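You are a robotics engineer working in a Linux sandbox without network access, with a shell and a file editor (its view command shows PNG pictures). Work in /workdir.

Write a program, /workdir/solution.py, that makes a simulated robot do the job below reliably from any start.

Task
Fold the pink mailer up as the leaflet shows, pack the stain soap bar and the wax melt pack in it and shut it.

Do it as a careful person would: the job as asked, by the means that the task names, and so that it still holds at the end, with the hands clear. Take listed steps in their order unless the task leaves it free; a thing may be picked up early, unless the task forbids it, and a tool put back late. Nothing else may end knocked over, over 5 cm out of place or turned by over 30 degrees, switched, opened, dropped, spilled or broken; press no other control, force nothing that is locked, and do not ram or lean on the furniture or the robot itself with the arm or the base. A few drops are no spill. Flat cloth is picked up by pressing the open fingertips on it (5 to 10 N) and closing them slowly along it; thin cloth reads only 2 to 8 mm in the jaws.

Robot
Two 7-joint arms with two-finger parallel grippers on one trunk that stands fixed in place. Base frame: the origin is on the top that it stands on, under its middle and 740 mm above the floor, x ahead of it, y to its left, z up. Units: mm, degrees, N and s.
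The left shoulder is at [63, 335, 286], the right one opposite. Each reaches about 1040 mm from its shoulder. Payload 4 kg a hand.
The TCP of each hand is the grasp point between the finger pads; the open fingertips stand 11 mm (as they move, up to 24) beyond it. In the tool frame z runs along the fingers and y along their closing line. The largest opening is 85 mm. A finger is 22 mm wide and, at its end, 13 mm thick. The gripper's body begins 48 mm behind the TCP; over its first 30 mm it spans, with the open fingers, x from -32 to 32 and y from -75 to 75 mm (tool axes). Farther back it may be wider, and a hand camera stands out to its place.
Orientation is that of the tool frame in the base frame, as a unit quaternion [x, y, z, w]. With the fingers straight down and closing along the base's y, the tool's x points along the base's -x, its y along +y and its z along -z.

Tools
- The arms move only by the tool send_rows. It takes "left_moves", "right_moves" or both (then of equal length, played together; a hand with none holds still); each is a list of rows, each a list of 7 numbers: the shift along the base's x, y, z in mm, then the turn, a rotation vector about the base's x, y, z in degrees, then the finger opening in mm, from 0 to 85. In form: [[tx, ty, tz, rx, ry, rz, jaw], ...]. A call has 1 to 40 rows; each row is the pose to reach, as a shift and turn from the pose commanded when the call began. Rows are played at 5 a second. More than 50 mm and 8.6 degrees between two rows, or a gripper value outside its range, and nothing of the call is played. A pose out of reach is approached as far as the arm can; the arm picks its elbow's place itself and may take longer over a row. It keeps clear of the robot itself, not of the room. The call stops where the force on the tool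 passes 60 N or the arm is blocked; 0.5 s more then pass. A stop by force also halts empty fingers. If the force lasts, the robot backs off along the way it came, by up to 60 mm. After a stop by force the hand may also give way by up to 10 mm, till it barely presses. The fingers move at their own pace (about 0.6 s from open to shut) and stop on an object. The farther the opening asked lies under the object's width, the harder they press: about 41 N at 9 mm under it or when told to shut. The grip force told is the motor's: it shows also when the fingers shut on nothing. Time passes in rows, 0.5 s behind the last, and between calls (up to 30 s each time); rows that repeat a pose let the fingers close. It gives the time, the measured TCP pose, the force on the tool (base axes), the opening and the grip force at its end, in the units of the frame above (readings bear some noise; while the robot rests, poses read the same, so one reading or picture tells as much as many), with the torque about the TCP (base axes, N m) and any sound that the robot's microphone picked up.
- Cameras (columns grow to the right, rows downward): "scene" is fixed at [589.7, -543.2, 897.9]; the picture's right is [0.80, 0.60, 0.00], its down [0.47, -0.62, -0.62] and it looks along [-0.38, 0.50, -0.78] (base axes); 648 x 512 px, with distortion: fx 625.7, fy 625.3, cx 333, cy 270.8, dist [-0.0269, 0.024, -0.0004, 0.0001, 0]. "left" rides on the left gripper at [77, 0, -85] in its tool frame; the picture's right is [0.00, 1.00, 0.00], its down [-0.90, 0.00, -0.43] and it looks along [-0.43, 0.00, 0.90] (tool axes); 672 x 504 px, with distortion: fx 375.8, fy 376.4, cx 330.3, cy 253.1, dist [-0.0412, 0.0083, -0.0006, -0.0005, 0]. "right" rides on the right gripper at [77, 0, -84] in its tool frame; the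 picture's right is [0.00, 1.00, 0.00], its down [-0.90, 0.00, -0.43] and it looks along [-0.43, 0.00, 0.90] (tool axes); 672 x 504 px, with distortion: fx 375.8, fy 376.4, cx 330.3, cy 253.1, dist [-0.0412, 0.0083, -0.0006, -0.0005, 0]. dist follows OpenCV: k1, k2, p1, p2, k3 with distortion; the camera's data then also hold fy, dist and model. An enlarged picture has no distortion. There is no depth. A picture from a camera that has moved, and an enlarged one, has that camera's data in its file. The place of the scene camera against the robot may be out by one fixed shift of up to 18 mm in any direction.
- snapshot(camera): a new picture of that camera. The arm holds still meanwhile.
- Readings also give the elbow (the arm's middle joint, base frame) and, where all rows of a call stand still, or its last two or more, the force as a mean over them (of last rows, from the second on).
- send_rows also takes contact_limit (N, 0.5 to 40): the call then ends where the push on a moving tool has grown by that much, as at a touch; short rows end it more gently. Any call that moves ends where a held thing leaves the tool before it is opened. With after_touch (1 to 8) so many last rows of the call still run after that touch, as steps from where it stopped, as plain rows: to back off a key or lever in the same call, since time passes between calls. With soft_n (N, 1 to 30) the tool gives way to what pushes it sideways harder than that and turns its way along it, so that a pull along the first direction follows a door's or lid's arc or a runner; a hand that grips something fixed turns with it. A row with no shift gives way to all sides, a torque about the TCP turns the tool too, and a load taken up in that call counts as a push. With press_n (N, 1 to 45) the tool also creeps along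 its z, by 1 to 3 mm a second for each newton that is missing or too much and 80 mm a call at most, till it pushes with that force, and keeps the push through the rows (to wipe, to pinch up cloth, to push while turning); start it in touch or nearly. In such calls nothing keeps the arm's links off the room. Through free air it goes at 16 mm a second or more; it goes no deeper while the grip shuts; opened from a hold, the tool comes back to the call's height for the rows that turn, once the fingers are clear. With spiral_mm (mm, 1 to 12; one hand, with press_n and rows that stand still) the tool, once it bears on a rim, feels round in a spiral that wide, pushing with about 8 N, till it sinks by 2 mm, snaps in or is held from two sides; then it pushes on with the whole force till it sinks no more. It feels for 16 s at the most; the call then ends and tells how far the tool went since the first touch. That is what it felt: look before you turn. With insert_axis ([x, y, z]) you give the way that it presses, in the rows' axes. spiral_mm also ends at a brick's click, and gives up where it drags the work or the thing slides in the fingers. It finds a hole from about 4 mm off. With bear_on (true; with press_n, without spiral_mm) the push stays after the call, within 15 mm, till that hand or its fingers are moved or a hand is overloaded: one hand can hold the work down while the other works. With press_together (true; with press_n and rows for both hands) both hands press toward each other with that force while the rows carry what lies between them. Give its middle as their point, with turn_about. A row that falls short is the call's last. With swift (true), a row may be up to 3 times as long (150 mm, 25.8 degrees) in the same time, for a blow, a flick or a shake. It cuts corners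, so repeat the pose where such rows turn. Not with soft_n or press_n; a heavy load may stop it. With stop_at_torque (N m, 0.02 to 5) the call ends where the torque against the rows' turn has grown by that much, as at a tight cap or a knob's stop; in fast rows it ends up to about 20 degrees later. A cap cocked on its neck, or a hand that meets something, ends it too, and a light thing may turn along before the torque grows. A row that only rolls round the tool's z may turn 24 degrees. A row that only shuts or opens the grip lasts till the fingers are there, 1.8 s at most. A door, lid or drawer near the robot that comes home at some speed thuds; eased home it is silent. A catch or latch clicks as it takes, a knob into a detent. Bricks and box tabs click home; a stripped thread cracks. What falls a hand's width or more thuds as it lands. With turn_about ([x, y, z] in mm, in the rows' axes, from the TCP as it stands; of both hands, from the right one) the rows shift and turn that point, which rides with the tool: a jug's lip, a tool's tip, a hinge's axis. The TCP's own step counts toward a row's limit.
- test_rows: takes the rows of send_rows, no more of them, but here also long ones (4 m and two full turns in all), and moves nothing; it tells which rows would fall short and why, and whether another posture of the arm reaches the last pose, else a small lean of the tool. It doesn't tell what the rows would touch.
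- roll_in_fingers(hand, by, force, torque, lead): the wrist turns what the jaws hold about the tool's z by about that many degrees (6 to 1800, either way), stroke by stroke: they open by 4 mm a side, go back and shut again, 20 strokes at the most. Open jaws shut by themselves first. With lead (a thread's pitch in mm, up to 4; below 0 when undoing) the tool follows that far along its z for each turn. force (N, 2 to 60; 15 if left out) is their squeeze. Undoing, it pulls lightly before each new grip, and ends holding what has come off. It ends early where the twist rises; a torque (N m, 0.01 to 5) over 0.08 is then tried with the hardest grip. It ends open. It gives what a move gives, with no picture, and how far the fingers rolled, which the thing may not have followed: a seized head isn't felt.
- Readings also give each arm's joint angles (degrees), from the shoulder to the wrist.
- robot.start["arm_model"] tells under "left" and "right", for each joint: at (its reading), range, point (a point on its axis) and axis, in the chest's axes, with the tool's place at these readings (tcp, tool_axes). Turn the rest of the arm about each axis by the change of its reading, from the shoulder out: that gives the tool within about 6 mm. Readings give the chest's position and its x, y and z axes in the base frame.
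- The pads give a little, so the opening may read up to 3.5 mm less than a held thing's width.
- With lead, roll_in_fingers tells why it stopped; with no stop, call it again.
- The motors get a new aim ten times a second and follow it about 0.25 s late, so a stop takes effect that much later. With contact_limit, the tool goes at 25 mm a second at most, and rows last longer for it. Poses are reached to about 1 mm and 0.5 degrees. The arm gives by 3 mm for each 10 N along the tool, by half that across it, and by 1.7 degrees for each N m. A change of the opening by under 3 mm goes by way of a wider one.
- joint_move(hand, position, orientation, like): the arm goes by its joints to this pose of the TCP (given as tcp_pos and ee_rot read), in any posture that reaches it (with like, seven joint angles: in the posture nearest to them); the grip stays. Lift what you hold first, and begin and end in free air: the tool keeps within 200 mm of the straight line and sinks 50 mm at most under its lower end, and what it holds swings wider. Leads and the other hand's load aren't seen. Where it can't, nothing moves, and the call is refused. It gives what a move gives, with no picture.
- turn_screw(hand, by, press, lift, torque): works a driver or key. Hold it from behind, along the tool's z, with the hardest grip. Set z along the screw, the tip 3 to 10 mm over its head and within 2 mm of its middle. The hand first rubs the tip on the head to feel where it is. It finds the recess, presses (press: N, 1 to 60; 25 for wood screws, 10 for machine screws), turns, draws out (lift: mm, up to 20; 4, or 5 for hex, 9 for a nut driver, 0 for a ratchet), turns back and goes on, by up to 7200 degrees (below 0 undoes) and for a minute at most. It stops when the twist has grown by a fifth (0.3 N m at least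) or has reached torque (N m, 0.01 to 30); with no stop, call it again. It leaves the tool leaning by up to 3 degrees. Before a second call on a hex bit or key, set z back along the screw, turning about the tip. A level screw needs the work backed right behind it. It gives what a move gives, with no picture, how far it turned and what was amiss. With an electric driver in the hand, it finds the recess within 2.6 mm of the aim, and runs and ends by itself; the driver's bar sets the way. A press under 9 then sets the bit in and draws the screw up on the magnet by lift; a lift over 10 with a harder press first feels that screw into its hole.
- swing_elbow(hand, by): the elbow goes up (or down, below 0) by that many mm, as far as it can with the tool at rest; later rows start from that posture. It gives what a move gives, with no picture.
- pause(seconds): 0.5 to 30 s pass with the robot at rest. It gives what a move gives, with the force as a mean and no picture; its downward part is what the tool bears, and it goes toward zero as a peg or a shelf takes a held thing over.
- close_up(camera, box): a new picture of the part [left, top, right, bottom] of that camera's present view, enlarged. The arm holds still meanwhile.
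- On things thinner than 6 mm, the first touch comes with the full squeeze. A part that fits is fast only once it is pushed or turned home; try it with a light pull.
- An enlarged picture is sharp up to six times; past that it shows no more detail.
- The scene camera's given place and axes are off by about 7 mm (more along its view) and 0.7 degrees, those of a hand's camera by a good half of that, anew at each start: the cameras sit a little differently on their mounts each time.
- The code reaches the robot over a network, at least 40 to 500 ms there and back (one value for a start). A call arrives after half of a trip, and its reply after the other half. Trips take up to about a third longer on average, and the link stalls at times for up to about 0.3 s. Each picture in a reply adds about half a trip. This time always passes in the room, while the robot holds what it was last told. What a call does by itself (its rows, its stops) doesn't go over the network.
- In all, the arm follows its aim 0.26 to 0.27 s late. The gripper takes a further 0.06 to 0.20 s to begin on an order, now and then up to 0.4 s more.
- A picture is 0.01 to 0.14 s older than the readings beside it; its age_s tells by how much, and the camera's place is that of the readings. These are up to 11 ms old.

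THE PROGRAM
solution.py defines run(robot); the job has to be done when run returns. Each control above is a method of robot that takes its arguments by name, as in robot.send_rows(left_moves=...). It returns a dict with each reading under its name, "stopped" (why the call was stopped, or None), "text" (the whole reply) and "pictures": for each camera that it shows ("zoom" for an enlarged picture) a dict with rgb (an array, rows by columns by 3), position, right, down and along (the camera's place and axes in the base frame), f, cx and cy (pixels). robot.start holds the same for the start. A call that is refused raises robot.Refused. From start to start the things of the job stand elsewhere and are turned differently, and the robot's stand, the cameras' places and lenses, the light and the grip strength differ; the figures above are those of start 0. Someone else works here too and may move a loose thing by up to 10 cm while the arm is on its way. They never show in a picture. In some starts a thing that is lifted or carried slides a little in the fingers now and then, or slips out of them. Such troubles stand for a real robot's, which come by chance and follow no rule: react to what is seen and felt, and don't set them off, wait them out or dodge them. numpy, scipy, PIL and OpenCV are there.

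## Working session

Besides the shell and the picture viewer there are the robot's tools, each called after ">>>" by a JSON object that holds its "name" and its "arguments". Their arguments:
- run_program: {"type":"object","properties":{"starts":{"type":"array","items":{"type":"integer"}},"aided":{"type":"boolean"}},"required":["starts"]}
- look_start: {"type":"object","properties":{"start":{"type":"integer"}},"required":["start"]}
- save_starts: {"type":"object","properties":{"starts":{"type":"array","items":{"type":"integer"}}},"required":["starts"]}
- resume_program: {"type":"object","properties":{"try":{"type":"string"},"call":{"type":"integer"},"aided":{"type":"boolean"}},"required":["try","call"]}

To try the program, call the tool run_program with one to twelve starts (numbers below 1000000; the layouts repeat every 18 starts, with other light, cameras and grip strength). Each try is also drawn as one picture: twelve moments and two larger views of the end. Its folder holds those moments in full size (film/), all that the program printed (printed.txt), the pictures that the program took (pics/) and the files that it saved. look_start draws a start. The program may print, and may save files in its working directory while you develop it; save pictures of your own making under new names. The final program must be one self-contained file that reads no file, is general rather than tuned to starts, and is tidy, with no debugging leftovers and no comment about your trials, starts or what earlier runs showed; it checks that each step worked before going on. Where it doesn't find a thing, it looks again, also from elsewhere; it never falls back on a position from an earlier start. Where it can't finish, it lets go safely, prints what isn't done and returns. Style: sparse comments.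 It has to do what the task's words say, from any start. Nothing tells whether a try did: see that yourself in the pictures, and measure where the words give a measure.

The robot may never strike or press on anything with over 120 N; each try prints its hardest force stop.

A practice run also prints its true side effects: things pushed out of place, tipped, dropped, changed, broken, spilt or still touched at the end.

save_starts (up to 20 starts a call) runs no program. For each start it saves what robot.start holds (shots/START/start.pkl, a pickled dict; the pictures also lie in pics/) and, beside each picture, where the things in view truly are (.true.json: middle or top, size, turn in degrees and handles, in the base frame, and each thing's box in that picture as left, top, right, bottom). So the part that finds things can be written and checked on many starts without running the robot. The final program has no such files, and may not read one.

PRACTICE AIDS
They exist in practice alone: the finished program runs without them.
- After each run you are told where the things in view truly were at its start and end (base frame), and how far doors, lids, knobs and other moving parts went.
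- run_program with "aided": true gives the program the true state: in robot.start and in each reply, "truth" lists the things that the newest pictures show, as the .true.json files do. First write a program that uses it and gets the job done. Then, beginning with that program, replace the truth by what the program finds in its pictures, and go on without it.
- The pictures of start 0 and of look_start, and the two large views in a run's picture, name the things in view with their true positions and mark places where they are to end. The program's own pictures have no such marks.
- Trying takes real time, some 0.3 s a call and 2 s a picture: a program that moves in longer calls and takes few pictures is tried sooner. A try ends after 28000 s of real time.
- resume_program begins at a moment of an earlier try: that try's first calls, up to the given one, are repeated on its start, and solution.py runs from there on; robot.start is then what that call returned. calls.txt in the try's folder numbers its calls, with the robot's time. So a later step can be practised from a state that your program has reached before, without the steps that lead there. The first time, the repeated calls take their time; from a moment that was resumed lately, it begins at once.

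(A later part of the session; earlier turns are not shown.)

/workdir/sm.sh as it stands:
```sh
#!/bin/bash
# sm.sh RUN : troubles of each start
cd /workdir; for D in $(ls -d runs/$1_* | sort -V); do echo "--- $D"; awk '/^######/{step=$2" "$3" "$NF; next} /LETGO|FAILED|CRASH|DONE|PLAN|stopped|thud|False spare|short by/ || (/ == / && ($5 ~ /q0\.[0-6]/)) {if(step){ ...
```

>>> {"name": "run_program", "arguments": {"starts": [109,115,107,99,114,127,133,101,104], "aided": true}}

```text
start 109: the program ran to its end; ended at 1145 s after 603 calls; force stops 0; side effects: none; picture: runs/091_start109/film.png
truly, at the start (base frame, mm): pink mailer middle [183.0, -58.0, 2.0], turned -138.0 degrees; stain soap bar middle [220.0, -491.0, 10.0], turned 170.0 degrees; pink mailer inside top [185.0, -61.0, 3.0], turned -138.0 degrees; wax melt pack middle [11.0, 214.0, 10.0], turned -128.0 degrees; leaflet middle [537.0, -119.0, 133.0], turned -95.0 degrees; pink mailer left back ear middle [333.0, -44.0, 2.0], turned to 0.0 degrees (shut 90.0, open 0.0); pink mailer left lid wing middle [385.0, -119.0, 2.0], turned to 0.0 degrees (shut 90.0, open 0.0); pink mailer left wall top middle [306.0, 52.0, 2.0], turned to 0.0 degrees (shut 90.0, open 0.0); pink mailer left outer wall middle [280.0, 29.0, 2.0], turned to -0.0 degrees (shut 90.0, open 0.0); pink mailer left inner wall middle [332.0, 75.0, 2.0], turned to 0.0 degrees (shut 90.0, open 0.0); pink mailer back wall middle [243.0, -125.0, 2.0], turned to -0.0 degrees (shut 90.0, open 0.0); pink mailer lid middle [302.0, -192.0, 2.0], turned to -0.0 degrees (shut 90.0, open 0.0); pink mailer left front ear middle [214.0, 90.0, 2.0], turned to -0.0 degrees (shut 90.0, open 0.0); pink mailer tuck flap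 middle [359.0, -255.0, 2.0], turned to -0.0 degrees (shut 90.0, open 0.0); pink mailer front wall middle [123.0, 10.0, 2.0], turned to 0.0 degrees (shut 90.0, open 0.0); pink mailer right lid wing middle [220.0, -266.0, 2.0], turned to 0.0 degrees (shut 90.0, open 0.0)
truly, at the end (base frame, mm): pink mailer middle [292.0, -13.0, 2.0], turned 91.0 degrees; pink mailer left wall top middle [293.0, -109.0, 64.0], turned to 93.3 degrees (shut 90.0, open 0.0); pink mailer right wall top middle [290.0, 82.0, 64.0], turned to 93.1 degrees (shut 90.0, open 0.0); pink mailer left outer wall middle [293.0, -112.0, 33.0], turned to 89.6 degrees (shut 90.0, open 0.0); pink mailer left front ear middle [326.0, -108.0, 32.0], turned to 89.5 degrees (shut 90.0, open 0.0); pink mailer left lid wing middle [292.0, -101.0, 39.0], turned to 89.0 degrees (shut 90.0, open 0.0); pink mailer right front ear middle [323.0, 82.0, 32.0], turned to 89.5 degrees (shut 90.0, open 0.0); pink mailer left inner wall middle [293.0, -105.0, 33.0], turned to 86.1 degrees (shut 90.0, open 0.0); pink mailer right outer wall middle [290.0, 85.0, 33.0], turned to 89.6 degrees (shut 90.0, open 0.0); pink mailer right lid wing middle [290.0, 74.0, 39.0], turned to 89.0 degrees (shut 90.0, open 0.0); pink mailer right inner wall middle [290.0, 78.0, 33.0], turned to 86.2 degrees (shut 90.0, open 0.0); pink mailer lid middle [291.0, -13.0, 62.0], turned to 91.1 degrees (shut 90.0, open 0.0); pink mailer front wall middle [351.0, -13.0, 33.0], turned to 89.1 degrees (shut 90.0, open 0.0); pink mailer tuck flap middle [348.0, -13.0, 32.0], turned to 88.5 degrees (shut 90.0, open 0.0); leaflet middle [539.0, -120.0, 133.0], turned -94.0 degrees; pink mailer back wall middle [233.0, -14.0, 33.0], turned to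 91.2 degrees (shut 90.0, open 0.0)
truly, parts that move: pink mailer left back ear turns from 90 (shut) to 0 (open) degrees: 0 at the start, -11.4 to 172 on the way, 89.5 at the end; pink mailer left lid wing turns from 90 (shut) to 0 (open) degrees: 0 at the start, -0.2 to 104 on the way, 89 at the end; pink mailer left wall top turns from 90 (shut) to 0 (open) degrees: 0 at the start, -3.3 to 97.9 on the way, 93.3 at the end; pink mailer left outer wall turns from 90 (shut) to 0 (open) degrees: -0 at the start, -0.4 to 90.4 on the way, 89.6 at the end; pink mailer left inner wall turns from 90 (shut) to 0 (open) degrees: 0 at the start, -4.3 to 111 on the way, 86.1 at the end; pink mailer back wall turns from 90 (shut) to 0 (open) degrees: -0 at the start, -0 to 142.8 on the way, 91.2 at the end; pink mailer lid turns from 90 (shut) to 0 (open) degrees: -0 at the start, -16.2 to 91.1 on the way, 91.1 at the end; pink mailer left front ear turns from 90 (shut) to 0 (open) degrees: -0 at the start, -7.7 to 172 on the way, 89.5 at the end
DONE 603 1144 cpu 205

start 115: the program ran to its end; ended at 980 s after 601 calls; force stops 0; side effects: none; picture: runs/091_start115/film.png
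truly, at the start (base frame, mm): pink mailer middle [45.0, 167.0, 2.0], turned -93.0 degrees; stain soap bar middle [143.0, -221.0, 10.0], turned -158.0 degrees; pink mailer inside top [49.0, 167.0, 3.0], turned -93.0 degrees; wax melt pack middle [239.0, 470.0, 10.0], turned -9.0 degrees; leaflet middle [435.0, 266.0, 133.0], turned -88.0 degrees; pink mailer tuck flap middle [310.0, 154.0, 2.0], turned to -0.0 degrees (shut 90.0, open 0.0); pen pot middle [530.0, 750.0, 49.0], turned -82.0 degrees; pink mailer right lid wing middle [220.0, 48.0, 2.0], turned to 0.0 degrees (shut 90.0, open 0.0); pink mailer lid middle [225.0, 158.0, 2.0], turned to -0.0 degrees (shut 90.0, open 0.0); pink mailer left lid wing middle [231.0, 268.0, 2.0], turned to 0.0 degrees (shut 90.0, open 0.0); pink mailer back wall middle [136.0, 163.0, 2.0], turned to -0.0 degrees (shut 90.0, open 0.0); pink mailer right back ear middle [128.0, 42.0, 2.0], turned to 0.0 degrees (shut 90.0, open 0.0); pink mailer left back ear middle [141.0, 284.0, 2.0], turned to 0.0 degrees (shut 90.0, open 0.0)
truly, at the end (base frame, mm): pink mailer right wall top middle [279.0, -113.0, 64.0], turned to 94.0 degrees (shut 90.0, open 0.0); pink mailer left wall top middle [307.0, -301.0, 64.0], turned to 93.8 degrees (shut 90.0, open 0.0); pink mailer right outer wall middle [278.0, -110.0, 33.0], turned to 89.6 degrees (shut 90.0, open 0.0); pink mailer right front ear middle [312.0, -108.0, 32.0], turned to 89.5 degrees (shut 90.0, open 0.0); pink mailer right lid wing middle [280.0, -121.0, 39.0], turned to 89.0 degrees (shut 90.0, open 0.0); pink mailer left front ear middle [340.0, -297.0, 32.0], turned to 89.5 degrees (shut 90.0, open 0.0); pink mailer right inner wall middle [279.0, -117.0, 33.0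], turned to 85.3 degrees (shut 90.0, open 0.0); pink mailer left outer wall middle [307.0, -305.0, 33.0], turned to 89.6 degrees (shut 90.0, open 0.0); pink mailer left lid wing middle [305.0, -294.0, 39.0], turned to 89.0 degrees (shut 90.0, open 0.0); pink mailer left inner wall middle [306.0, -298.0, 33.0], turned to 85.6 degrees (shut 90.0, open 0.0); pink mailer lid middle [293.0, -207.0, 62.0], turned to 91.1 degrees (shut 90.0, open 0.0); pink mailer front wall middle [352.0, -199.0, 33.0], turned to 89.2 degrees (shut 90.0, open 0.0); pink mailer tuck flap middle [349.0, -199.0, 32.0], turned to 88.5 degrees (shut 90.0, open 0.0); pink mailer back wall middle [235.0, -216.0, 33.0], turned to 91.2 degrees (shut 90.0, open 0.0); leaflet middle [436.0, 266.0, 133.0], turned -88.0 degrees
truly, parts that move: pink mailer tuck flap turns from 90 (shut) to 0 (open) degrees: -0 at the start, -0 to 112.5 on the way, 88.5 at the end; pink mailer right lid wing turns from 90 (shut) to 0 (open) degrees: 0 at the start, 0 to 103.8 on the way, 89 at the end; pink mailer lid turns from 90 (shut) to 0 (open) degrees: -0 at the start, -17.2 to 91.1 on the way, 91.1 at the end; pink mailer left lid wing turns from 90 (shut) to 0 (open) degrees: 0 at the start, 0 to 103.4 on the way, 89 at the end; pink mailer back wall turns from 90 (shut) to 0 (open) degrees: -0 at the start, -0.1 to 142.3 on the way, 91.2 at the end; pink mailer right back ear turns from 90 (shut) to 0 (open) degrees: 0 at the start, -10.2 to 129.4 on the way, 89.5 at the end; pink mailer left back ear turns from 90 (shut) to 0 (open) degrees: 0 at the start, -10.2 to 172 on the way, 89.5 at the end; pink mailer right outer wall turns from 90 (shut) to 0 (open) degrees: -0 at the start, -0.7 to 90.4 on the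 way, 89.6 at the end
DONE 601 980 cpu 237

start 107: the program ran to its end; ended at 454 s after 286 calls; force stops 3, the hardest at 60 N; side effects: none; picture: runs/091_start107/film.png
truly, at the start (base frame, mm): pink mailer middle [56.0, -164.0, 2.0], turned -89.0 degrees; stain soap bar middle [229.0, -372.0, 10.0], turned 148.0 degrees; wax melt pack middle [190.0, 110.0, 10.0], turned 89.0 degrees; leaflet middle [528.0, -122.0, 133.0], turned -97.0 degrees; pink mailer tuck flap middle [321.0, -158.0, 2.0], turned to -0.0 degrees (shut 90.0, open 0.0); pink mailer left lid wing middle [234.0, -50.0, 2.0], turned to 0.0 degrees (shut 90.0, open 0.0); pink mailer lid middle [235.0, -160.0, 2.0], turned to -0.0 degrees (shut 90.0, open 0.0); pink mailer left back ear middle [143.0, -41.0, 2.0], turned to 0.0 degrees (shut 90.0, open 0.0); pink mailer back wall middle [147.0, -162.0, 2.0], turned to -0.0 degrees (shut 90.0, open 0.0); pink mailer right lid wing middle [238.0, -270.0, 2.0], turned to 0.0 degrees (shut 90.0, open 0.0); pink mailer left outer wall middle [53.0, -34.0, 2.0], turned to -0.0 degrees (shut 90.0, open 0.0); pink mailer right back ear middle [148.0, -283.0, 2.0], turned to 0.0 degrees (shut 90.0, open 0.0); pink mailer left wall top middle [52.0, 1.0, 2.0], turned to 0.0 degrees (shut 90.0, open 0.0); pink mailer left inner wall middle [52.0, 35.0, 2.0], turned to 0.0 degrees (shut 90.0, open 0.0)
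truly, at the end (base frame, mm): pink mailer middle [321.0, 350.0, 35.0], turned 165.0 degrees; stain soap bar middle [229.0, -372.0, 10.0], turned 148.0 degrees; pink mailer inside top [320.0, 346.0, 34.0], turned 165.0 degrees; wax melt pack middle [365.0, -417.0, 10.0], turned -56.0 degrees; pink mailer left lid wing middle [384.0, 158.0, 15.0], turned to 0.9 degrees (shut 90.0, open 0.0); pink mailer tuck flap middle [258.0, 112.0, 49.0], turned to 26.6 degrees (shut 90.0, open 0.0); pink mailer lid middle [277.0, 186.0, 17.0], turned to 15.1 degrees (shut 90.0, open 0.0); pink mailer left back ear middle [417.0, 242.0, 2.0], turned to 1.1 degrees (shut 90.0, open 0.0); pink mailer back wall middle [299.0, 271.0, 4.0], turned to 29.2 degrees (shut 90.0, open 0.0); pink mailer left outer wall middle [446.0, 317.0, 32.0], turned to 0.4 degrees (shut 90.0, open 0.0); pink mailer left wall top middle [480.0, 308.0, 32.0], turned to -0.0 degrees (shut 90.0, open 0.0); pink mailer right lid wing middle [170.0, 214.0, 20.0], turned to 0.9 degrees (shut 90.0, open 0.0); pink mailer left front ear middle [454.0, 378.0, 91.0], turned to 0.1 degrees (shut 90.0, open 0.0); pink mailer left inner wall middle [513.0, 300.0, 31.0], turned to -0.0 degrees (shut 90.0, open 0.0); pink mailer front wall middle [337.0, 409.0, 94.0], turned to 40.8 degrees (shut 90.0, open 0.0); pink mailer right back ear middle [182.0, 303.0, 7.0], turned to 0.1 degrees (shut 90.0, open 0.0)
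truly, parts that move: pink mailer tuck flap turns from 90 (shut) to 0 (open) degrees: -0 at the start, -0 to 41.2 on the way, 26.6 at the end; pink mailer left lid wing turns from 90 (shut) to 0 (open) degrees: 0 at the start, 0 to 1 on the way, 0.9 at the end; pink mailer lid turns from 90 (shut) to 0 (open) degrees: -0 at the start, -0.4 to 23.3 on the way, 15.1 at the end; pink mailer left back ear turns from 90 (shut) to 0 (open) degrees: 0 at the start, -0.1 to 1.1 on the way, 1.1 at the end; pink mailer back wall turns from 90 (shut) to 0 (open) degrees: -0 at the start, -0.1 to 90.2 on the way, 29.2 at the end; pink mailer right lid wing turns from 90 (shut) to 0 (open) degrees: 0 at the start, 0 to 1.4 on the way, 0.9 at the end; pink mailer left outer wall turns from 90 (shut) to 0 (open) degrees: -0 at the start, -0 to 1.4 on the way, 0.4 at the end; pink mailer right back ear turns from 90 (shut) to 0 (open) degrees: 0 at the start, 0 to 1.4 on the way, 0.1 at the end
Not done from raising the front and the back wall on: the pink mailer was not recognised.

start 99: the program ran to its end; ended at 869 s after 524 calls; force stops 0; side effects: none; picture: runs/091_start99/film.png
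truly, at the start (base frame, mm): pink mailer middle [229.0, 4.0, 2.0], turned 75.0 degrees; stain soap bar middle [178.0, 354.0, 10.0], turned -17.0 degrees; pink mailer inside top [225.0, 5.0, 3.0], turned 75.0 degrees; wax melt pack middle [69.0, -220.0, 10.0], turned -32.0 degrees; pink mailer left front ear middle [283.0, -136.0, 2.0], turned to -0.0 degrees (shut 90.0, open 0.0); pink mailer front wall middle [316.0, -20.0, 2.0], turned to 0.0 degrees (shut 90.0, open 0.0); pink mailer right front ear middle [346.0, 97.0, 2.0], turned to -0.0 degrees (shut 90.0, open 0.0); pink mailer left outer wall middle [195.0, -122.0, 2.0], turned to -0.0 degrees (shut 90.0, open 0.0); pink mailer left wall top middle [186.0, -155.0, 2.0], turned to 0.0 degrees (shut 90.0, open 0.0); pink mailer left inner wall middle [177.0, -188.0, 2.0], turned to 0.0 degrees (shut 90.0, open 0.0); pink mailer right inner wall middle [281.0, 196.0, 2.0], turned to 0.0 degrees (shut 90.0, open 0.0); pink mailer right outer wall middle [263.0, 129.0, 2.0], turned to -0.0 degrees (shut 90.0, open 0.0); pink mailer right wall top middle [272.0, 163.0, 2.0], turned to 0.0 degrees (shut 90.0, open 0.0); pink mailer left back ear middle [111.0, -90.0, 2.0], turned to 0.0 degrees (shut 90.0, open 0.0); pink mailer back wall middle [141.0, 27.0, 2.0], turned to -0.0 degrees (shut 90.0, open 0.0)
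truly, at the end (base frame, mm): pink mailer middle [302.0, -9.0, 2.0], turned 92.0 degrees; pink mailer left wall top middle [305.0, -104.0, 64.0], turned to 93.4 degrees (shut 90.0, open 0.0); pink mailer right wall top middle [298.0, 86.0, 64.0], turned to 93.9 degrees (shut 90.0, open 0.0); pink mailer left outer wall middle [305.0, -108.0, 33.0], turned to 89.6 degrees (shut 90.0, open 0.0); pink mailer left front ear middle [338.0, -103.0, 32.0], turned to 89.5 degrees (shut 90.0, open 0.0); pink mailer right front ear middle [331.0, 87.0, 32.0], turned to 89.5 degrees (shut 90.0, open 0.0); pink mailer left lid wing middle [304.0, -97.0, 39.0], turned to 89.0 degrees (shut 90.0, open 0.0); pink mailer right outer wall middle [298.0, 89.0, 33.0], turned to 89.6 degrees (shut 90.0, open 0.0); pink mailer left inner wall middle [305.0, -101.0, 33.0], turned to 86.0 degrees (shut 90.0, open 0.0); pink mailer right lid wing middle [298.0, 78.0, 39.0], turned to 89.0 degrees (shut 90.0, open 0.0); pink mailer right inner wall middle [298.0, 82.0, 33.0], turned to 85.4 degrees (shut 90.0, open 0.0); pink mailer lid middle [301.0, -9.0, 62.0], turned to 91.1 degrees (shut 90.0, open 0.0); pink mailer front wall middle [361.0, -7.0, 33.0], turned to 89.0 degrees (shut 90.0, open 0.0); pink mailer tuck flap middle [358.0, -7.0, 32.0], turned to 88.5 degrees (shut 90.0, open 0.0); pink mailer back wall middle [243.0, -11.0, 33.0], turned to 91.2 degrees (shut 90.0, open 0.0)
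truly, parts that move: pink mailer left front ear turns from 90 (shut) to 0 (open) degrees: -0 at the start, -8.3 to 172 on the way, 89.5 at the end; pink mailer front wall turns from 90 (shut) to 0 (open) degrees: 0 at the start, -1.4 to 142.2 on the way, 89 at the end; pink mailer right front ear turns from 90 (shut) to 0 (open) degrees: -0 at the start, -8.3 to 128.8 on the way, 89.5 at the end; pink mailer left outer wall turns from 90 (shut) to 0 (open) degrees: -0 at the start, -0.2 to 90.4 on the way, 89.6 at the end; pink mailer left wall top turns from 90 (shut) to 0 (open) degrees: 0 at the start, -3.5 to 96.6 on the way, 93.4 at the end; pink mailer left inner wall turns from 90 (shut) to 0 (open) degrees: 0 at the start, 0 to 110.8 on the way, 86 at the end; pink mailer right inner wall turns from 90 (shut) to 0 (open) degrees: 0 at the start, -10.8 to 108.5 on the way, 85.4 at the end; pink mailer right outer wall turns from 90 (shut) to 0 (open) degrees: -0 at the start, -0.1 to 90.4 on the way, 89.6 at the end
DONE 524 869 cpu 141

start 114: the program ran to its end; ended at 1129 s after 704 calls; force stops 0; side effects: none; picture: runs/091_start114/film.png
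truly, at the start (base frame, mm): pink mailer middle [258.0, -432.0, 2.0], turned -47.0 degrees; stain soap bar middle [497.0, -503.0, 10.0], turned 24.0 degrees; pink mailer inside top [261.0, -429.0, 3.0], turned -47.0 degrees; leaflet middle [583.0, -130.0, 133.0], turned -38.0 degrees; pink mailer right back ear middle [406.0, -459.0, 2.0], turned to 0.0 degrees (shut 90.0, open 0.0); pink mailer right inner wall middle [394.0, -577.0, 2.0], turned to 0.0 degrees (shut 90.0, open 0.0); pink mailer right lid wing middle [465.0, -389.0, 2.0], turned to 0.0 degrees (shut 90.0, open 0.0); pink mailer right wall top middle [371.0, -552.0, 2.0], turned to 0.0 degrees (shut 90.0, open 0.0); pink mailer right outer wall middle [347.0, -526.0, 2.0], turned to -0.0 degrees (shut 90.0, open 0.0); pink mailer tuck flap middle [451.0, -250.0, 2.0], turned to -0.0 degrees (shut 90.0, open 0.0); pink mailer back wall middle [324.0, -369.0, 2.0], turned to -0.0 degrees (shut 90.0, open 0.0); pink mailer left lid wing middle [314.0, -228.0, 2.0], turned to 0.0 degrees (shut 90.0, open 0.0); pink mailer lid middle [389.0, -309.0, 2.0], turned to -0.0 degrees (shut 90.0, open 0.0); pink mailer right front ear middle [276.0, -581.0, 2.0], turned to -0.0 degrees (shut 90.0, open 0.0); pink mailer front wall middle [192.0, -493.0, 2.0], turned to 0.0 degrees (shut 90.0, open 0.0)
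truly, at the end (base frame, mm): pink mailer right wall top middle [364.0, -286.0, 64.0], turned to 93.4 degrees (shut 90.0, open 0.0); pink mailer left wall top middle [287.0, -460.0, 64.0], turned to 93.6 degrees (shut 90.0, open 0.0); pink mailer right front ear middle [394.0, -299.0, 32.0], turned to 89.5 degrees (shut 90.0, open 0.0); pink mailer right outer wall middle [366.0, -283.0, 33.0], turned to 89.6 degrees (shut 90.0, open 0.0); pink mailer left front ear middle [317.0, -473.0, 32.0], turned to 89.5 degrees (shut 90.0, open 0.0); pink mailer left outer wall middle [285.0, -463.0, 33.0], turned to 89.6 degrees (shut 90.0, open 0.0); pink mailer right lid wing middle [361.0, -293.0, 39.0], turned to 89.0 degrees (shut 90.0, open 0.0); pink mailer left lid wing middle [289.0, -452.0, 39.0], turned to 89.0 degrees (shut 90.0, open 0.0); pink mailer right inner wall middle [363.0, -289.0, 33.0], turned to 85.9 degrees (shut 90.0, open 0.0); pink mailer left inner wall middle [288.0, -456.0, 33.0], turned to 85.8 degrees (shut 90.0, open 0.0); leaflet middle [583.0, -130.0, 133.0], turned -38.0 degrees; pink mailer lid middle [325.0, -373.0, 62.0], turned to 91.1 degrees (shut 90.0, open 0.0); pink mailer front wall middle [380.0, -397.0, 33.0], turned to 89.1 degrees (shut 90.0, open 0.0); pink mailer tuck flap middle [377.0, -396.0, 32.0], turned to 88.5 degrees (shut 90.0, open 0.0); pink mailer back wall middle [272.0, -349.0, 33.0], turned to 91.2 degrees (shut 90.0, open 0.0)
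truly, parts that move: pink mailer right back ear turns from 90 (shut) to 0 (open) degrees: 0 at the start, -12 to 132.4 on the way, 89.5 at the end; pink mailer right inner wall turns from 90 (shut) to 0 (open) degrees: 0 at the start, -2.7 to 109.5 on the way, 85.9 at the end; pink mailer right lid wing turns from 90 (shut) to 0 (open) degrees: 0 at the start, -0.1 to 103.4 on the way, 89 at the end; pink mailer right wall top turns from 90 (shut) to 0 (open) degrees: 0 at the start, -3.4 to 95.1 on the way, 93.4 at the end; pink mailer right outer wall turns from 90 (shut) to 0 (open) degrees: -0 at the start, -0.4 to 90.4 on the way, 89.6 at the end; pink mailer tuck flap turns from 90 (shut) to 0 (open) degrees: -0 at the start, -0 to 114.7 on the way, 88.5 at the end; pink mailer back wall turns from 90 (shut) to 0 (open) degrees: -0 at the start, -0 to 143.4 on the way, 91.2 at the end; pink mailer left lid wing turns from 90 (shut) to 0 (open) degrees: 0 at the start, -0.1 to 103.4 on the way, 89 at the end
DONE 704 1128 cpu 241

start 127: the program ran to its end; ended at 918 s after 591 calls; force stops 0; side effects: none; picture: runs/091_start127/film.png
truly, at the start (base frame, mm): pink mailer middle [183.0, -58.0, 2.0], turned -138.0 degrees; stain soap bar middle [220.0, -491.0, 10.0], turned 170.0 degrees; pink mailer inside top [185.0, -61.0, 3.0], turned -138.0 degrees; wax melt pack middle [11.0, 214.0, 10.0], turned -128.0 degrees; leaflet middle [537.0, -120.0, 133.0], turned -95.0 degrees; pink mailer left lid wing middle [385.0, -119.0, 2.0], turned to 0.0 degrees (shut 90.0, open 0.0); pink mailer left back ear middle [333.0, -44.0, 2.0], turned to 0.0 degrees (shut 90.0, open 0.0); pink mailer tuck flap middle [359.0, -256.0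, 2.0], turned to -0.0 degrees (shut 90.0, open 0.0); pink mailer left inner wall middle [332.0, 75.0, 2.0], turned to 0.0 degrees (shut 90.0, open 0.0); pink mailer left wall top middle [306.0, 52.0, 2.0], turned to 0.0 degrees (shut 90.0, open 0.0); pink mailer left outer wall middle [280.0, 29.0, 2.0], turned to -0.0 degrees (shut 90.0, open 0.0); pink mailer right lid wing middle [220.0, -266.0, 2.0], turned to 0.0 degrees (shut 90.0, open 0.0); pink mailer lid middle [302.0, -192.0, 2.0], turned to -0.0 degrees (shut 90.0, open 0.0)
truly, at the end (base frame, mm): pink mailer left wall top middle [286.0, -15.0, 64.0], turned to 93.7 degrees (shut 90.0, open 0.0); pink mailer right wall top middle [274.0, 175.0, 64.0], turned to 94.1 degrees (shut 90.0, open 0.0); pink mailer left outer wall middle [287.0, -19.0, 33.0], turned to 89.6 degrees (shut 90.0, open 0.0); pink mailer left front ear middle [319.0, -13.0, 32.0], turned to 89.5 degrees (shut 90.0, open 0.0); pink mailer left lid wing middle [285.0, -7.0, 39.0], turned to 89.0 degrees (shut 90.0, open 0.0); pink mailer right front ear middle [307.0, 177.0, 32.0], turned to 89.5 degrees (shut 90.0, open 0.0); pink mailer left inner wall middle [286.0, -11.0, 33.0], turned to 85.6 degrees (shut 90.0, open 0.0); pink mailer right outer wall middle [274.0, 178.0, 33.0], turned to 89.6 degrees (shut 90.0, open 0.0); pink mailer right lid wing middle [274.0, 167.0, 39.0], turned to 89.0 degrees (shut 90.0, open 0.0); pink mailer right inner wall middle [274.0, 171.0, 33.0], turned to 85.2 degrees (shut 90.0, open 0.0); pink mailer lid middle [280.0, 80.0, 62.0], turned to 91.1 degrees (shut 90.0, open 0.0); leaflet middle [541.0, -120.0, 133.0], turned -94.0 degrees; pink mailer front wall middle [339.0, 84.0, 33.0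], turned to 89.1 degrees (shut 90.0, open 0.0); pink mailer tuck flap middle [336.0, 83.0, 32.0], turned to 88.5 degrees (shut 90.0, open 0.0); pink mailer back wall middle [222.0, 76.0, 33.0], turned to 91.2 degrees (shut 90.0, open 0.0)
truly, parts that move: pink mailer left lid wing turns from 90 (shut) to 0 (open) degrees: 0 at the start, -1.2 to 103.7 on the way, 89 at the end; pink mailer left back ear turns from 90 (shut) to 0 (open) degrees: 0 at the start, -9.3 to 172 on the way, 89.5 at the end; pink mailer tuck flap turns from 90 (shut) to 0 (open) degrees: -0 at the start, -0 to 113.1 on the way, 88.5 at the end; pink mailer left inner wall turns from 90 (shut) to 0 (open) degrees: 0 at the start, 0 to 110.3 on the way, 85.6 at the end; pink mailer left wall top turns from 90 (shut) to 0 (open) degrees: 0 at the start, -3.6 to 99.5 on the way, 93.7 at the end; pink mailer left outer wall turns from 90 (shut) to 0 (open) degrees: -0 at the start, -1 to 90.5 on the way, 89.6 at the end; pink mailer right lid wing turns from 90 (shut) to 0 (open) degrees: 0 at the start, 0 to 104.4 on the way, 89 at the end; pink mailer lid turns from 90 (shut) to 0 (open) degrees: -0 at the start, -18.4 to 91.1 on the way, 91.1 at the end
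DONE 591 918 cpu 178

start 133: the program ran to its end; ended at 1048 s after 612 calls; force stops 0; side effects: none; picture: runs/091_start133/film.png
truly, at the start (base frame, mm): pink mailer middle [45.0, 167.0, 2.0], turned -93.0 degrees; stain soap bar middle [143.0, -221.0, 10.0], turned -158.0 degrees; pink mailer inside top [49.0, 167.0, 3.0], turned -93.0 degrees; wax melt pack middle [239.0, 470.0, 10.0], turned -9.0 degrees; pen pot middle [530.0, 750.0, 49.0], turned -82.0 degrees; leaflet middle [435.0, 266.0, 133.0], turned -88.0 degrees; pink mailer tuck flap middle [310.0, 154.0, 2.0], turned to -0.0 degrees (shut 90.0, open 0.0); pink mailer right lid wing middle [220.0, 48.0, 2.0], turned to 0.0 degrees (shut 90.0, open 0.0); pink mailer lid middle [225.0, 158.0, 2.0], turned to -0.0 degrees (shut 90.0, open 0.0); pink mailer left lid wing middle [231.0, 268.0, 2.0], turned to 0.0 degrees (shut 90.0, open 0.0); pink mailer right back ear middle [128.0, 42.0, 2.0], turned to 0.0 degrees (shut 90.0, open 0.0); pink mailer back wall middle [136.0, 163.0, 2.0], turned to -0.0 degrees (shut 90.0, open 0.0); pink mailer left back ear middle [141.0, 284.0, 2.0], turned to 0.0 degrees (shut 90.0, open 0.0)
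truly, at the end (base frame, mm): pink mailer right wall top middle [287.0, -93.0, 64.0], turned to 94.0 degrees (shut 90.0, open 0.0); pink mailer left wall top middle [305.0, -283.0, 64.0], turned to 93.5 degrees (shut 90.0, open 0.0); pink mailer right front ear middle [320.0, -90.0, 32.0], turned to 89.5 degrees (shut 90.0, open 0.0); pink mailer right outer wall middle [286.0, -90.0, 33.0], turned to 89.6 degrees (shut 90.0, open 0.0); pink mailer right lid wing middle [287.0, -101.0, 39.0], turned to 89.0 degrees (shut 90.0, open 0.0); pink mailer left front ear middle [338.0, -280.0, 32.0], turned to 89.5 degrees (shut 90.0, open 0.0); pink mailer right inner wall middle [287.0, -97.0, 33.0], turned to 85.3 degrees (shut 90.0, open 0.0); pink mailer left outer wall middle [305.0, -286.0, 33.0], turned to 89.6 degrees (shut 90.0, open 0.0); pink mailer left lid wing middle [304.0, -275.0, 39.0], turned to 89.0 degrees (shut 90.0, open 0.0); pink mailer left inner wall middle [305.0, -279.0, 33.0], turned to 85.8 degrees (shut 90.0, open 0.0); pink mailer lid middle [296.0, -188.0, 62.0], turned to 91.1 degrees (shut 90.0, open 0.0); pink mailer front wall middle [355.0, -182.0, 33.0], turned to 89.1 degrees (shut 90.0, open 0.0); pink mailer tuck flap middle [352.0, -183.0, 32.0], turned to 88.5 degrees (shut 90.0, open 0.0); pink mailer back wall middle [238.0, -194.0, 33.0], turned to 91.2 degrees (shut 90.0, open 0.0); leaflet middle [435.0, 266.0, 133.0], turned -88.0 degrees
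truly, parts that move: pink mailer tuck flap turns from 90 (shut) to 0 (open) degrees: -0 at the start, -0 to 110.2 on the way, 88.5 at the end; pink mailer right lid wing turns from 90 (shut) to 0 (open) degrees: 0 at the start, 0 to 103.7 on the way, 89 at the end; pink mailer lid turns from 90 (shut) to 0 (open) degrees: -0 at the start, -18.4 to 91.1 on the way, 91.1 at the end; pink mailer left lid wing turns from 90 (shut) to 0 (open) degrees: 0 at the start, -1.5 to 103.6 on the way, 89 at the end; pink mailer right back ear turns from 90 (shut) to 0 (open) degrees: 0 at the start, -8.7 to 133.4 on the way, 89.5 at the end; pink mailer back wall turns from 90 (shut) to 0 (open) degrees: -0 at the start, -0.1 to 141.5 on the way, 91.2 at the end; pink mailer left back ear turns from 90 (shut) to 0 (open) degrees: 0 at the start, -8.7 to 172 on the way, 89.5 at the end; pink mailer left inner wall turns from 90 (shut) to 0 (open) degrees: 0 at the start, -0.8 to 110.9 on the way, 85.8 at the end
DONE 612 1047 cpu 235

start 101: the program ran to its end; ended at 1099 s after 516 calls; force stops 0; side effects: none; picture: runs/091_start101/film.png
truly, at the start (base frame, mm): pink mailer middle [505.0, 193.0, 2.0], turned 56.0 degrees; stain soap bar middle [678.0, 457.0, 10.0], turned 158.0 degrees; pink mailer inside top [502.0, 195.0, 3.0], turned 56.0 degrees; wax melt pack middle [310.0, -65.0, 10.0], turned 175.0 degrees; pink mailer left inner wall middle [393.0, 28.0, 2.0], turned to 0.0 degrees (shut 90.0, open 0.0); pink mailer left wall top middle [412.0, 57.0, 2.0], turned to 0.0 degrees (shut 90.0, open 0.0); pink mailer left outer wall middle [432.0, 85.0, 2.0], turned to -0.0 degrees (shut 90.0, open 0.0); pink mailer left front ear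 middle [511.0, 42.0, 2.0], turned to -0.0 degrees (shut 90.0, open 0.0); pink mailer left back ear middle [363.0, 143.0, 2.0], turned to 0.0 degrees (shut 90.0, open 0.0); pink mailer right lid wing middle [418.0, 385.0, 2.0], turned to 0.0 degrees (shut 90.0, open 0.0); leaflet middle [300.0, 555.0, 133.0], turned 42.0 degrees; pink mailer lid middle [357.0, 294.0, 2.0], turned to -0.0 degrees (shut 90.0, open 0.0); pink mailer right back ear middle [500.0, 343.0, 2.0], turned to 0.0 degrees (shut 90.0, open 0.0); pink mailer back wall middle [430.0, 244.0, 2.0], turned to -0.0 degrees (shut 90.0, open 0.0); pink mailer tuck flap middle [286.0, 342.0, 2.0], turned to -0.0 degrees (shut 90.0, open 0.0); pink mailer left lid wing middle [294.0, 203.0, 2.0], turned to 0.0 degrees (shut 90.0, open 0.0)
truly, at the end (base frame, mm): pink mailer left wall top middle [299.0, -75.0, 64.0], turned to 93.4 degrees (shut 90.0, open 0.0); pink mailer right wall top middle [305.0, 116.0, 64.0], turned to 94.4 degrees (shut 90.0, open 0.0); pink mailer right front ear middle [338.0, 114.0, 32.0], turned to 89.5 degrees (shut 90.0, open 0.0); pink mailer left outer wall middle [299.0, -78.0, 33.0], turned to 89.6 degrees (shut 90.0, open 0.0); pink mailer left front ear middle [332.0, -76.0, 32.0], turned to 89.5 degrees (shut 90.0, open 0.0); pink mailer right outer wall middle [305.0, 119.0, 33.0], turned to 89.6 degrees (shut 90.0, open 0.0); pink mailer left lid wing middle [299.0, -67.0, 39.0], turned to 89.0 degrees (shut 90.0, open 0.0); pink mailer right lid wing middle [304.0, 108.0, 39.0], turned to 89.0 degrees (shut 90.0, open 0.0); pink mailer left inner wall middle [299.0, -71.0, 33.0], turned to 86.0 degrees (shut 90.0, open 0.0); pink mailer right inner wall middle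 [305.0, 112.0, 33.0], turned to 85.0 degrees (shut 90.0, open 0.0); pink mailer lid middle [302.0, 20.0, 62.0], turned to 91.1 degrees (shut 90.0, open 0.0); pink mailer front wall middle [361.0, 18.0, 33.0], turned to 89.1 degrees (shut 90.0, open 0.0); pink mailer tuck flap middle [358.0, 19.0, 32.0], turned to 88.5 degrees (shut 90.0, open 0.0); pink mailer back wall middle [244.0, 22.0, 33.0], turned to 91.2 degrees (shut 90.0, open 0.0); leaflet middle [300.0, 555.0, 133.0], turned 42.0 degrees
truly, parts that move: pink mailer left inner wall turns from 90 (shut) to 0 (open) degrees: 0 at the start, 0 to 109.4 on the way, 86 at the end; pink mailer left wall top turns from 90 (shut) to 0 (open) degrees: 0 at the start, -3.7 to 97 on the way, 93.4 at the end; pink mailer left outer wall turns from 90 (shut) to 0 (open) degrees: -0 at the start, -1.9 to 90.4 on the way, 89.6 at the end; pink mailer left front ear turns from 90 (shut) to 0 (open) degrees: -0 at the start, -8.8 to 172 on the way, 89.5 at the end; pink mailer left back ear turns from 90 (shut) to 0 (open) degrees: 0 at the start, -12.2 to 172 on the way, 89.5 at the end; pink mailer right lid wing turns from 90 (shut) to 0 (open) degrees: 0 at the start, 0 to 104.1 on the way, 89 at the end; pink mailer lid turns from 90 (shut) to 0 (open) degrees: -0 at the start, -16.2 to 91.1 on the way, 91.1 at the end; pink mailer right back ear turns from 90 (shut) to 0 (open) degrees: 0 at the start, -12.2 to 132.2 on the way, 89.5 at the end
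DONE 516 1096 cpu 145

start 104: the program ran to its end; ended at 866 s after 507 calls; force stops 0; side effects: none; picture: runs/091_start104/film.png
truly, at the start (base frame, mm): pink mailer middle [385.0, 151.0, 2.0], turned 6.0 degrees; stain soap bar middle [656.0, 528.0, 10.0], turned 117.0 degrees; pink mailer inside top [385.0, 154.0, 3.0], turned 6.0 degrees; wax melt pack middle [176.0, -29.0, 10.0], turned 12.0 degrees; pink mailer front wall middle [396.0, 61.0, 2.0], turned to 0.0 degrees (shut 90.0, open 0.0); leaflet middle [302.0, 579.0, 133.0], turned 34.0 degrees; pink mailer left front ear middle [275.0, 48.0, 2.0], turned to -0.0 degrees (shut 90.0, open 0.0); pink mailer right lid wing middle [475.0, 342.0, 2.0], turned to 0.0 degrees (shut 90.0, open 0.0); pink mailer tuck flap middle [355.0, 414.0, 2.0], turned to -0.0 degrees (shut 90.0, open 0.0); pink mailer left outer wall middle [256.0, 136.0, 2.0], turned to -0.0 degrees (shut 90.0, open 0.0); pink mailer right front ear middle [516.0, 76.0, 2.0], turned to -0.0 degrees (shut 90.0, open 0.0); pink mailer lid middle [365.0, 329.0, 2.0], turned to -0.0 degrees (shut 90.0, open 0.0); pink mailer left wall top middle [222.0, 132.0, 2.0], turned to 0.0 degrees (shut 90.0, open 0.0); pink mailer right outer wall middle [515.0, 165.0, 2.0], turned to -0.0 degrees (shut 90.0, open 0.0); pink mailer back wall middle [375.0, 241.0, 2.0], turned to -0.0 degrees (shut 90.0, open 0.0); pink mailer left inner wall middle [188.0, 128.0, 2.0], turned to 0.0 degrees (shut 90.0, open 0.0)
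truly, at the end (base frame, mm): pink mailer middle [436.0, 78.0, 2.0], turned 66.0 degrees; pink mailer left wall top middle [398.0, -9.0, 64.0], turned to 91.6 degrees (shut 90.0, open 0.0); pink mailer right wall top middle [474.0, 166.0, 64.0], turned to 92.3 degrees (shut 90.0, open 0.0); pink mailer left front ear middle [428.0, -22.0, 32.0], turned to 89.5 degrees (shut 90.0, open 0.0); pink mailer left outer wall middle [396.0, -12.0, 33.0], turned to 89.6 degrees (shut 90.0, open 0.0); pink mailer right front ear middle [505.0, 152.0, 32.0], turned to 89.5 degrees (shut 90.0, open 0.0); pink mailer left lid wing middle [400.0, -1.0, 39.0], turned to 89.0 degrees (shut 90.0, open 0.0); pink mailer right outer wall middle [475.0, 169.0, 33.0], turned to 89.6 degrees (shut 90.0, open 0.0); pink mailer left inner wall middle [399.0, -5.0, 33.0], turned to 87.7 degrees (shut 90.0, open 0.0); pink mailer right lid wing middle [470.0, 159.0, 39.0], turned to 89.0 degrees (shut 90.0, open 0.0); pink mailer right inner wall middle [472.0, 162.0, 33.0], turned to 87.0 degrees (shut 90.0, open 0.0); pink mailer lid middle [436.0, 79.0, 62.0], turned to 91.1 degrees (shut 90.0, open 0.0); pink mailer front wall middle [491.0, 55.0, 33.0], turned to 88.7 degrees (shut 90.0, open 0.0); pink mailer tuck flap middle [488.0, 56.0, 32.0], turned to 88.5 degrees (shut 90.0, open 0.0); pink mailer back wall middle [382.0, 102.0, 33.0], turned to 91.2 degrees (shut 90.0, open 0.0); leaflet middle [302.0, 579.0, 133.0], turned 34.0 degrees
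truly, parts that move: pink mailer front wall turns from 90 (shut) to 0 (open) degrees: 0 at the start, 0 to 141.9 on the way, 88.7 at the end; pink mailer left front ear turns from 90 (shut) to 0 (open) degrees: -0 at the start, -7.8 to 131.9 on the way, 89.5 at the end; pink mailer right lid wing turns from 90 (shut) to 0 (open) degrees: 0 at the start, 0 to 103.7 on the way, 89 at the end; pink mailer tuck flap turns from 90 (shut) to 0 (open) degrees: -0 at the start, -0 to 113.6 on the way, 88.5 at the end; pink mailer left outer wall turns from 90 (shut) to 0 (open) degrees: -0 at the start, -0.1 to 90.5 on the way, 89.6 at the end; pink mailer right front ear turns from 90 (shut) to 0 (open) degrees: -0 at the start, -7.7 to 172 on the way, 89.5 at the end; pink mailer lid turns from 90 (shut) to 0 (open) degrees: -0 at the start, -17.6 to 91.1 on the way, 91.1 at the end; pink mailer left wall top turns from 90 (shut) to 0 (open) degrees: 0 at the start, -3.4 to 95.5 on the way, 91.6 at the end
DONE 507 865 cpu 147
```

```bash
cd /workdir && N=9 W=190 ./sm.sh 091 | grep -v "== " | cut -c1-230; awk '/^###### raise_back/{p=1} p' runs/091_start107/log.txt | grep -v "^   route" | cut -c1-150 | head -48
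```

```text
--- runs/091_start99
PLAN cpu 21 68 {walls: (300, 0, 90, 0), ears: (300, 0, 90, 0), sides: (300, 0, 90, 0), bend: (284, 17, 91, 12), shut: (284, 17, 91, 7), tilt: (374, 109, 99, 6)}
pack stain 358
    stopped in row 7 (left hand): the held thing left the tool; the commanded pose is now the measured one
LETGO 368 the left hand did not get to its place (stopped in row 7 (left hand): the held thing left the tool;  pack, travel, travel, require
pack wax 401
    left hand out of reach, approached as far as the arm can: row 2 (row 2: the arm would meet the other arm; short by 21.0 mm and 6.0 degrees)
    left hand out of reach, approached as far as the arm can: row 1 (row 1: the arm would meet the other arm; short by 19.0 mm and 7.0 degrees)
shut  490
DONE
--- runs/091_start101
PLAN cpu 21 72 {walls: (303, 35, 87, 0), ears: (303, 35, 87, 2), sides: (303, 35, 87, 1), bend: (303, 35, 95, 12), shut: (303, 35, 95, 7), tilt: (425, 58, 87, 2)}
pack stain 377
    "stopped in row 7 (left hand): the force on the tool changed by as much as was asked; the commanded pose now lies on the rows line, as far along as the tool got"
pack wax 401
    "stopped in row 7 (right hand): the force on the tool changed by as much as was asked; the commanded pose now lies on the rows line, as far along as the tool got"
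shut  482
DONE
--- runs/091_start104
PLAN cpu 22 74 {walls: (420, 64, 68, 0), ears: (420, 64, 68, 0), sides: (420, 64, 68, 8), bend: (450, 47, 65, 0), shut: (450, 47, 65, 6), tilt: (432, 60, 57, 0)}
pack stain 352
LETGO 371 the stain soap bar is not in the mailer pack, require
shut  465
DONE
--- runs/091_start107
PLAN cpu 24 138 {walls: (306, 203, 80, 0), ears: (270, 215, 74, 194), sides: (297, 216, 80, 0), bend: (237, -2, 93, 5), shut: (287, 84, 91, 0), tilt: (314, 341, 163, 39)}
raise_front  86
    stopped in row 24 (right hand): the force on the tool passed its limit at 60 N (the readings are from after the stop); the commanded pose is now the measured one
raise_front  142
    stopped in row 8 (left hand): the force on the tool passed its limit at 60 N (the readings are from after the stop); the commanded pose is now the measured one
LETGO 161 the right hand was stopped (stopped in row 8 (left hand): the force on the tool passed its limit at  raise_front, push_over, move, require
raise_back  193
LETGO 248 the pink mailer was not recognised 
--- runs/091_start109
PLAN cpu 27 118 {walls: (304, 166, 82, 0), ears: (276, 230, 69, 17), sides: (304, 166, 82, 3), bend: (234, -25, 100, 1), shut: (287, -13, 90, 0), tilt: (312, 174, 109, 120)}
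pack stain 457
shut  573
DONE
--- runs/091_start114
PLAN cpu 22 135 {walls: (359, -341, 136, 2), ears: (297, -377, 122, 1), sides: (348, -305, 135, 0), bend: (259, -260, 85, 2), shut: (322, -377, 68, 67), tilt: (479, -439, 99, 176)}
raise_front  92
    stopped in row 4 (left hand): the arm was blocked; the commanded pose is now the measured one
LETGO 116 the left hand was stopped (stopped in row 4 (left hand): the arm was blocked; the commanded pose is  raise_front, bear, move, require
pack stain 486
LETGO 493 the stain soap bar was not caught pack, pick, require
pack stain 508
LETGO 549 the stain soap bar is not in the mailer pack, require
--- runs/091_start115
PLAN cpu 21 129 {walls: (318, -230, 92, 1), ears: (308, -253, 92, 64), sides: (308, -253, 101, 0), bend: (237, -237, 95, 21), shut: (291, -213, 101, 0), tilt: (323, -222, 56, 1)}
pack stain 454
shut  571
DONE
--- runs/091_start127
PLAN cpu 21 91 {walls: (285, 184, 82, 24), ears: (284, 222, 73, 3), sides: (285, 184, 82, 85), bend: (251, 14, 93, 7), shut: (276, 79, 91, 69), tilt: (305, 185, 111, 131)}
shut  560
DONE
--- runs/091_start133
PLAN cpu 22 127 {walls: (318, -230, 92, 0), ears: (308, -253, 92, 48), sides: (308, -253, 98, 0), bend: (243, -196, 98, 64), shut: (295, -191, 97, 10), tilt: (323, -217, 58, 1)}
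pack wax 480
    "stopped in row 6 (left hand): the force on the tool changed by as much as was asked; the commanded pose now lies on the rows line, as far along as the tool got"
shut  579
DONE
###### raise_back [] 193
#194 t332 r tip[215,79,150] e[1.2,0.8,0.7] F[-0.4,-0.0,-1.1] w0.0 q[62,12,13,122,-3,47,140] 
#195 t336 l tip[28,-74,18] e[-0.1,-0.3,1.7] F[0.4,-0.2,0.0] w70.2 q[78,30,-9,142,25,10,-28] 
#196 t338 l tip[28,-59,12] e[0.4,0.2,2.2] F[-0.3,-0.5,6.7] w2.9 q[75,29,-9,142,26,10,-27] F=90
  == #199 pink [151,117,278] q0.96 s0.7 err[0.8,0.7] -0.0 tilt0 F=100/90
#201 t351 l tip[28,-59,11] e[-0.2,-2.0,1.6] F[-0.4,-1.9,4.8] w2.9 q[1,30,25,142,-50,16,-93] 
  == #204 pink [317,342,523] q0.98 s0.9 err[-0.7,0.4] -0.0 tilt0 
#205 t354 l tip[28,-69,23] e[-0.3,-1.8,-0.3] F[-0.1,-0.4,0.7] w85.3 q[0,30,24,142,-51,16,-92] F=58
#206 t355 l tip[28,-68,113] e[-0.7,-0.5,-0.4] F[-1.3,0.2,0.0] w85.3 q[25,16,52,137,-22,36,-119] 
  == #209 pink [313,333,523] q0.98 s0.8 err[-0.2,0.6] 0.3 tilt0 F=57/58
   elbow l t359 [-16, 12, 2, 135, 0, 33, -145]   moved 1.1
#211 t363 l tip[30,-70,93] e[0.5,0.5,0.1] F[0.5,-0.2,-0.7] w70.0 q[-39,17,-26,136,14,30,-46] 
   elbow l t365 [-18, 15, 0, 136, 0, 29, -30]   moved 0.5
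#213 t367 l tip[30,-72,16] e[0.1,0.4,0.0] F[-0.8,-0.9,-0.9] w70.0 q[-24,30,-6,141,18,10,17] 
#214 t370 l tip[30,-59,12] e[0.1,-0.3,1.7] F[1.9,-1.4,6.2] w2.9 q[-21,29,-6,142,17,10,16] F=90
  == #217 pink [314,332,523] q0.97 s1.1 err[-0.8,0.9] -0.0 tilt0 F=89/90
#218 t373 r tip[-64,347,126] e[1.0,0.2,0.0] F[0.2,-0.6,-0.9] w0.0 q[70,20,23,117,-17,43,88] 
#219 t374 r tip[-64,338,123] e[0.9,-0.8,0.4] F[0.4,-0.2,0.0] w0.0 q[70,21,24,116,-19,42,81] 
   elbow r t376 [51, 20, -2, 116, -6, 40, 68]   moved 1.2
#221 t380 r tip[-60,193,73] e[-0.5,-1.6,-0.0] F[0.4,-0.3,0.5] w0.0 q[68,37,23,103,-45,40,-37] 
#222 t381 r tip[-60,185,70] e[-0.3,-1.5,0.0] F[-0.3,-0.3,-0.6] w0.0 q[69,38,24,102,-47,40,-44] 
   elbow r t383 [53, 37, 1, 102, -26, 32, -61]   moved 1.7
#224 t386 r tip[-56,95,16] e[-0.6,0.3,0.9] F[-0.1,-0.3,0.2] w0.0 q[62,49,13,92,-57,34,-124] 
   elbow r t387 [62, 49, 13, 92, -57, 34, -124]  swing moved 0.8
#226 t388 r tip[-55,95,7] e[0.3,-0.1,9.1] F[2.3,5.8,14.7] w0.0 q[61,50,12,92,-58,33,-123] 
#227 t389 r tip[-55,95,6] e[0.2,-0.2,8.8] F[2.9,7.9,20.3] w0.0 q[61,50,12,92,-58,33,-123] 
#228 t391 r tip[-55,95,7] e[-2.1,-5.5,0.1] F[0.4,-1.8,20.0] w0.0 q[60,50,11,93,-59,32,-121] 
#229 t394 l tip[30,-2,129] e[0.7,-0.8,6.2] F[4.2,-3.0,19.6] w3.0 q[-12,3,-26,138,3,39,-1] F=1 B=90 ro=-13 rt=-9
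#230 t395 r tip[-54,39,13] e[1.5,6.7,-15.2] F[0.2,0.7,1.0] w0.0 q[61,50,13,92,-57,34,-124] ri=-8
#231 t396 r tip[-104,67,38] e[1.5,-1.2,-1.8] F[-0.4,-0.6,0.0] w0.0 q[56,47,15,92,-54,40,-122] 
#232 t399 r tip[-104,67,143] e[0.9,-0.8,-1.9] F[-0.5,-0.3,-0.1] w0.0 q[60,38,21,87,-45,51,-134] 
#233 t400 r tip[-114,80,144] e[0.1,-1.9,-1.1] F[0.4,-1.3,-0.2] w0.0 q[62,39,24,83,-38,56,-136] 
   elbow r t402 [49, 38, 2, 82, -22, 51, -148]   moved 2.0
#235 t403 r tip[-156,132,149] e[0.2,0.2,-1.2] F[-1.1,0.6,0.6] w0.0 q[56,42,10,70,-7,68,-149] 
#236 t410 l tip[30,-59,10] e[-0.3,-0.4,0.6] F[0.3,1.3,5.9] w3.0 q[-26,30,-13,142,33,10,-1] F=89 ro=-0 B=54 rt=1 ri=1
  == #239 pink [315,333,524] q0.92 s2.1 err[-1.2,0.5] 0.4 tilt0 B=53/54
  == #242 pink [315,333,523] q0.92 s2.1 err[-1.1,0.4] 0.4 tilt0 B=53/54
  == #245 pink [315,333,524] q0.92 s2.1 err[-1.2,0.4] 0.4 tilt0 B=53/54
  == #248 pink [315,333,524] q0.92 s2.1 err[-1.2,0.3] 0.4 tilt0 B=53/54
LETGO 248 the pink mailer was not recognised []
#249 t415 l tip[29,-72,11] e[0.0,0.2,-0.1] F[-0.3,-1.4,0.7] w23.6 q[-27,30,-13,142,33,11,0] F=65 ro=-2
#250 t417 l tip[29,-62,96] e[-1.0,-0.3,0.3] F[0.4,-0.7,-0.3] w22.7 q[-46,15,-35,136,15,33,17] F=36 ro=-6 B=52
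#251 t418 r tip[-173,173,148] e[0.0,0.0,-0.1] F[-0.3,-0.9,-0.4] w0.0 q[56,42,10,70,-7,68,-149] 
#252 t420 r tip[-173,173,188] e[0.1,0.2,0.0] F[-0.6,-0.1,0.2] w0.0 q[56,40,10,67,-7,74,-150] 
  == #255 pink [314,342,522] q0.72 s0.8 err[0.6,-11.2] 0.5 tilt38 B=15/52
  == #255 pink [314,341,522] q0.66 s0.8 err[0.4,-10.7] 0.6 tilt38 F=90/36 B=15/52
  == #255 pink [314,342,522] q0.72 s0.8 err[0.4,-11.2] 0.5 tilt38 B=15/52
  == #258 pink [314,342,522] q0.73 s0.8 err[0.8,-11.2] 0.5 tilt38 B=15/52
```

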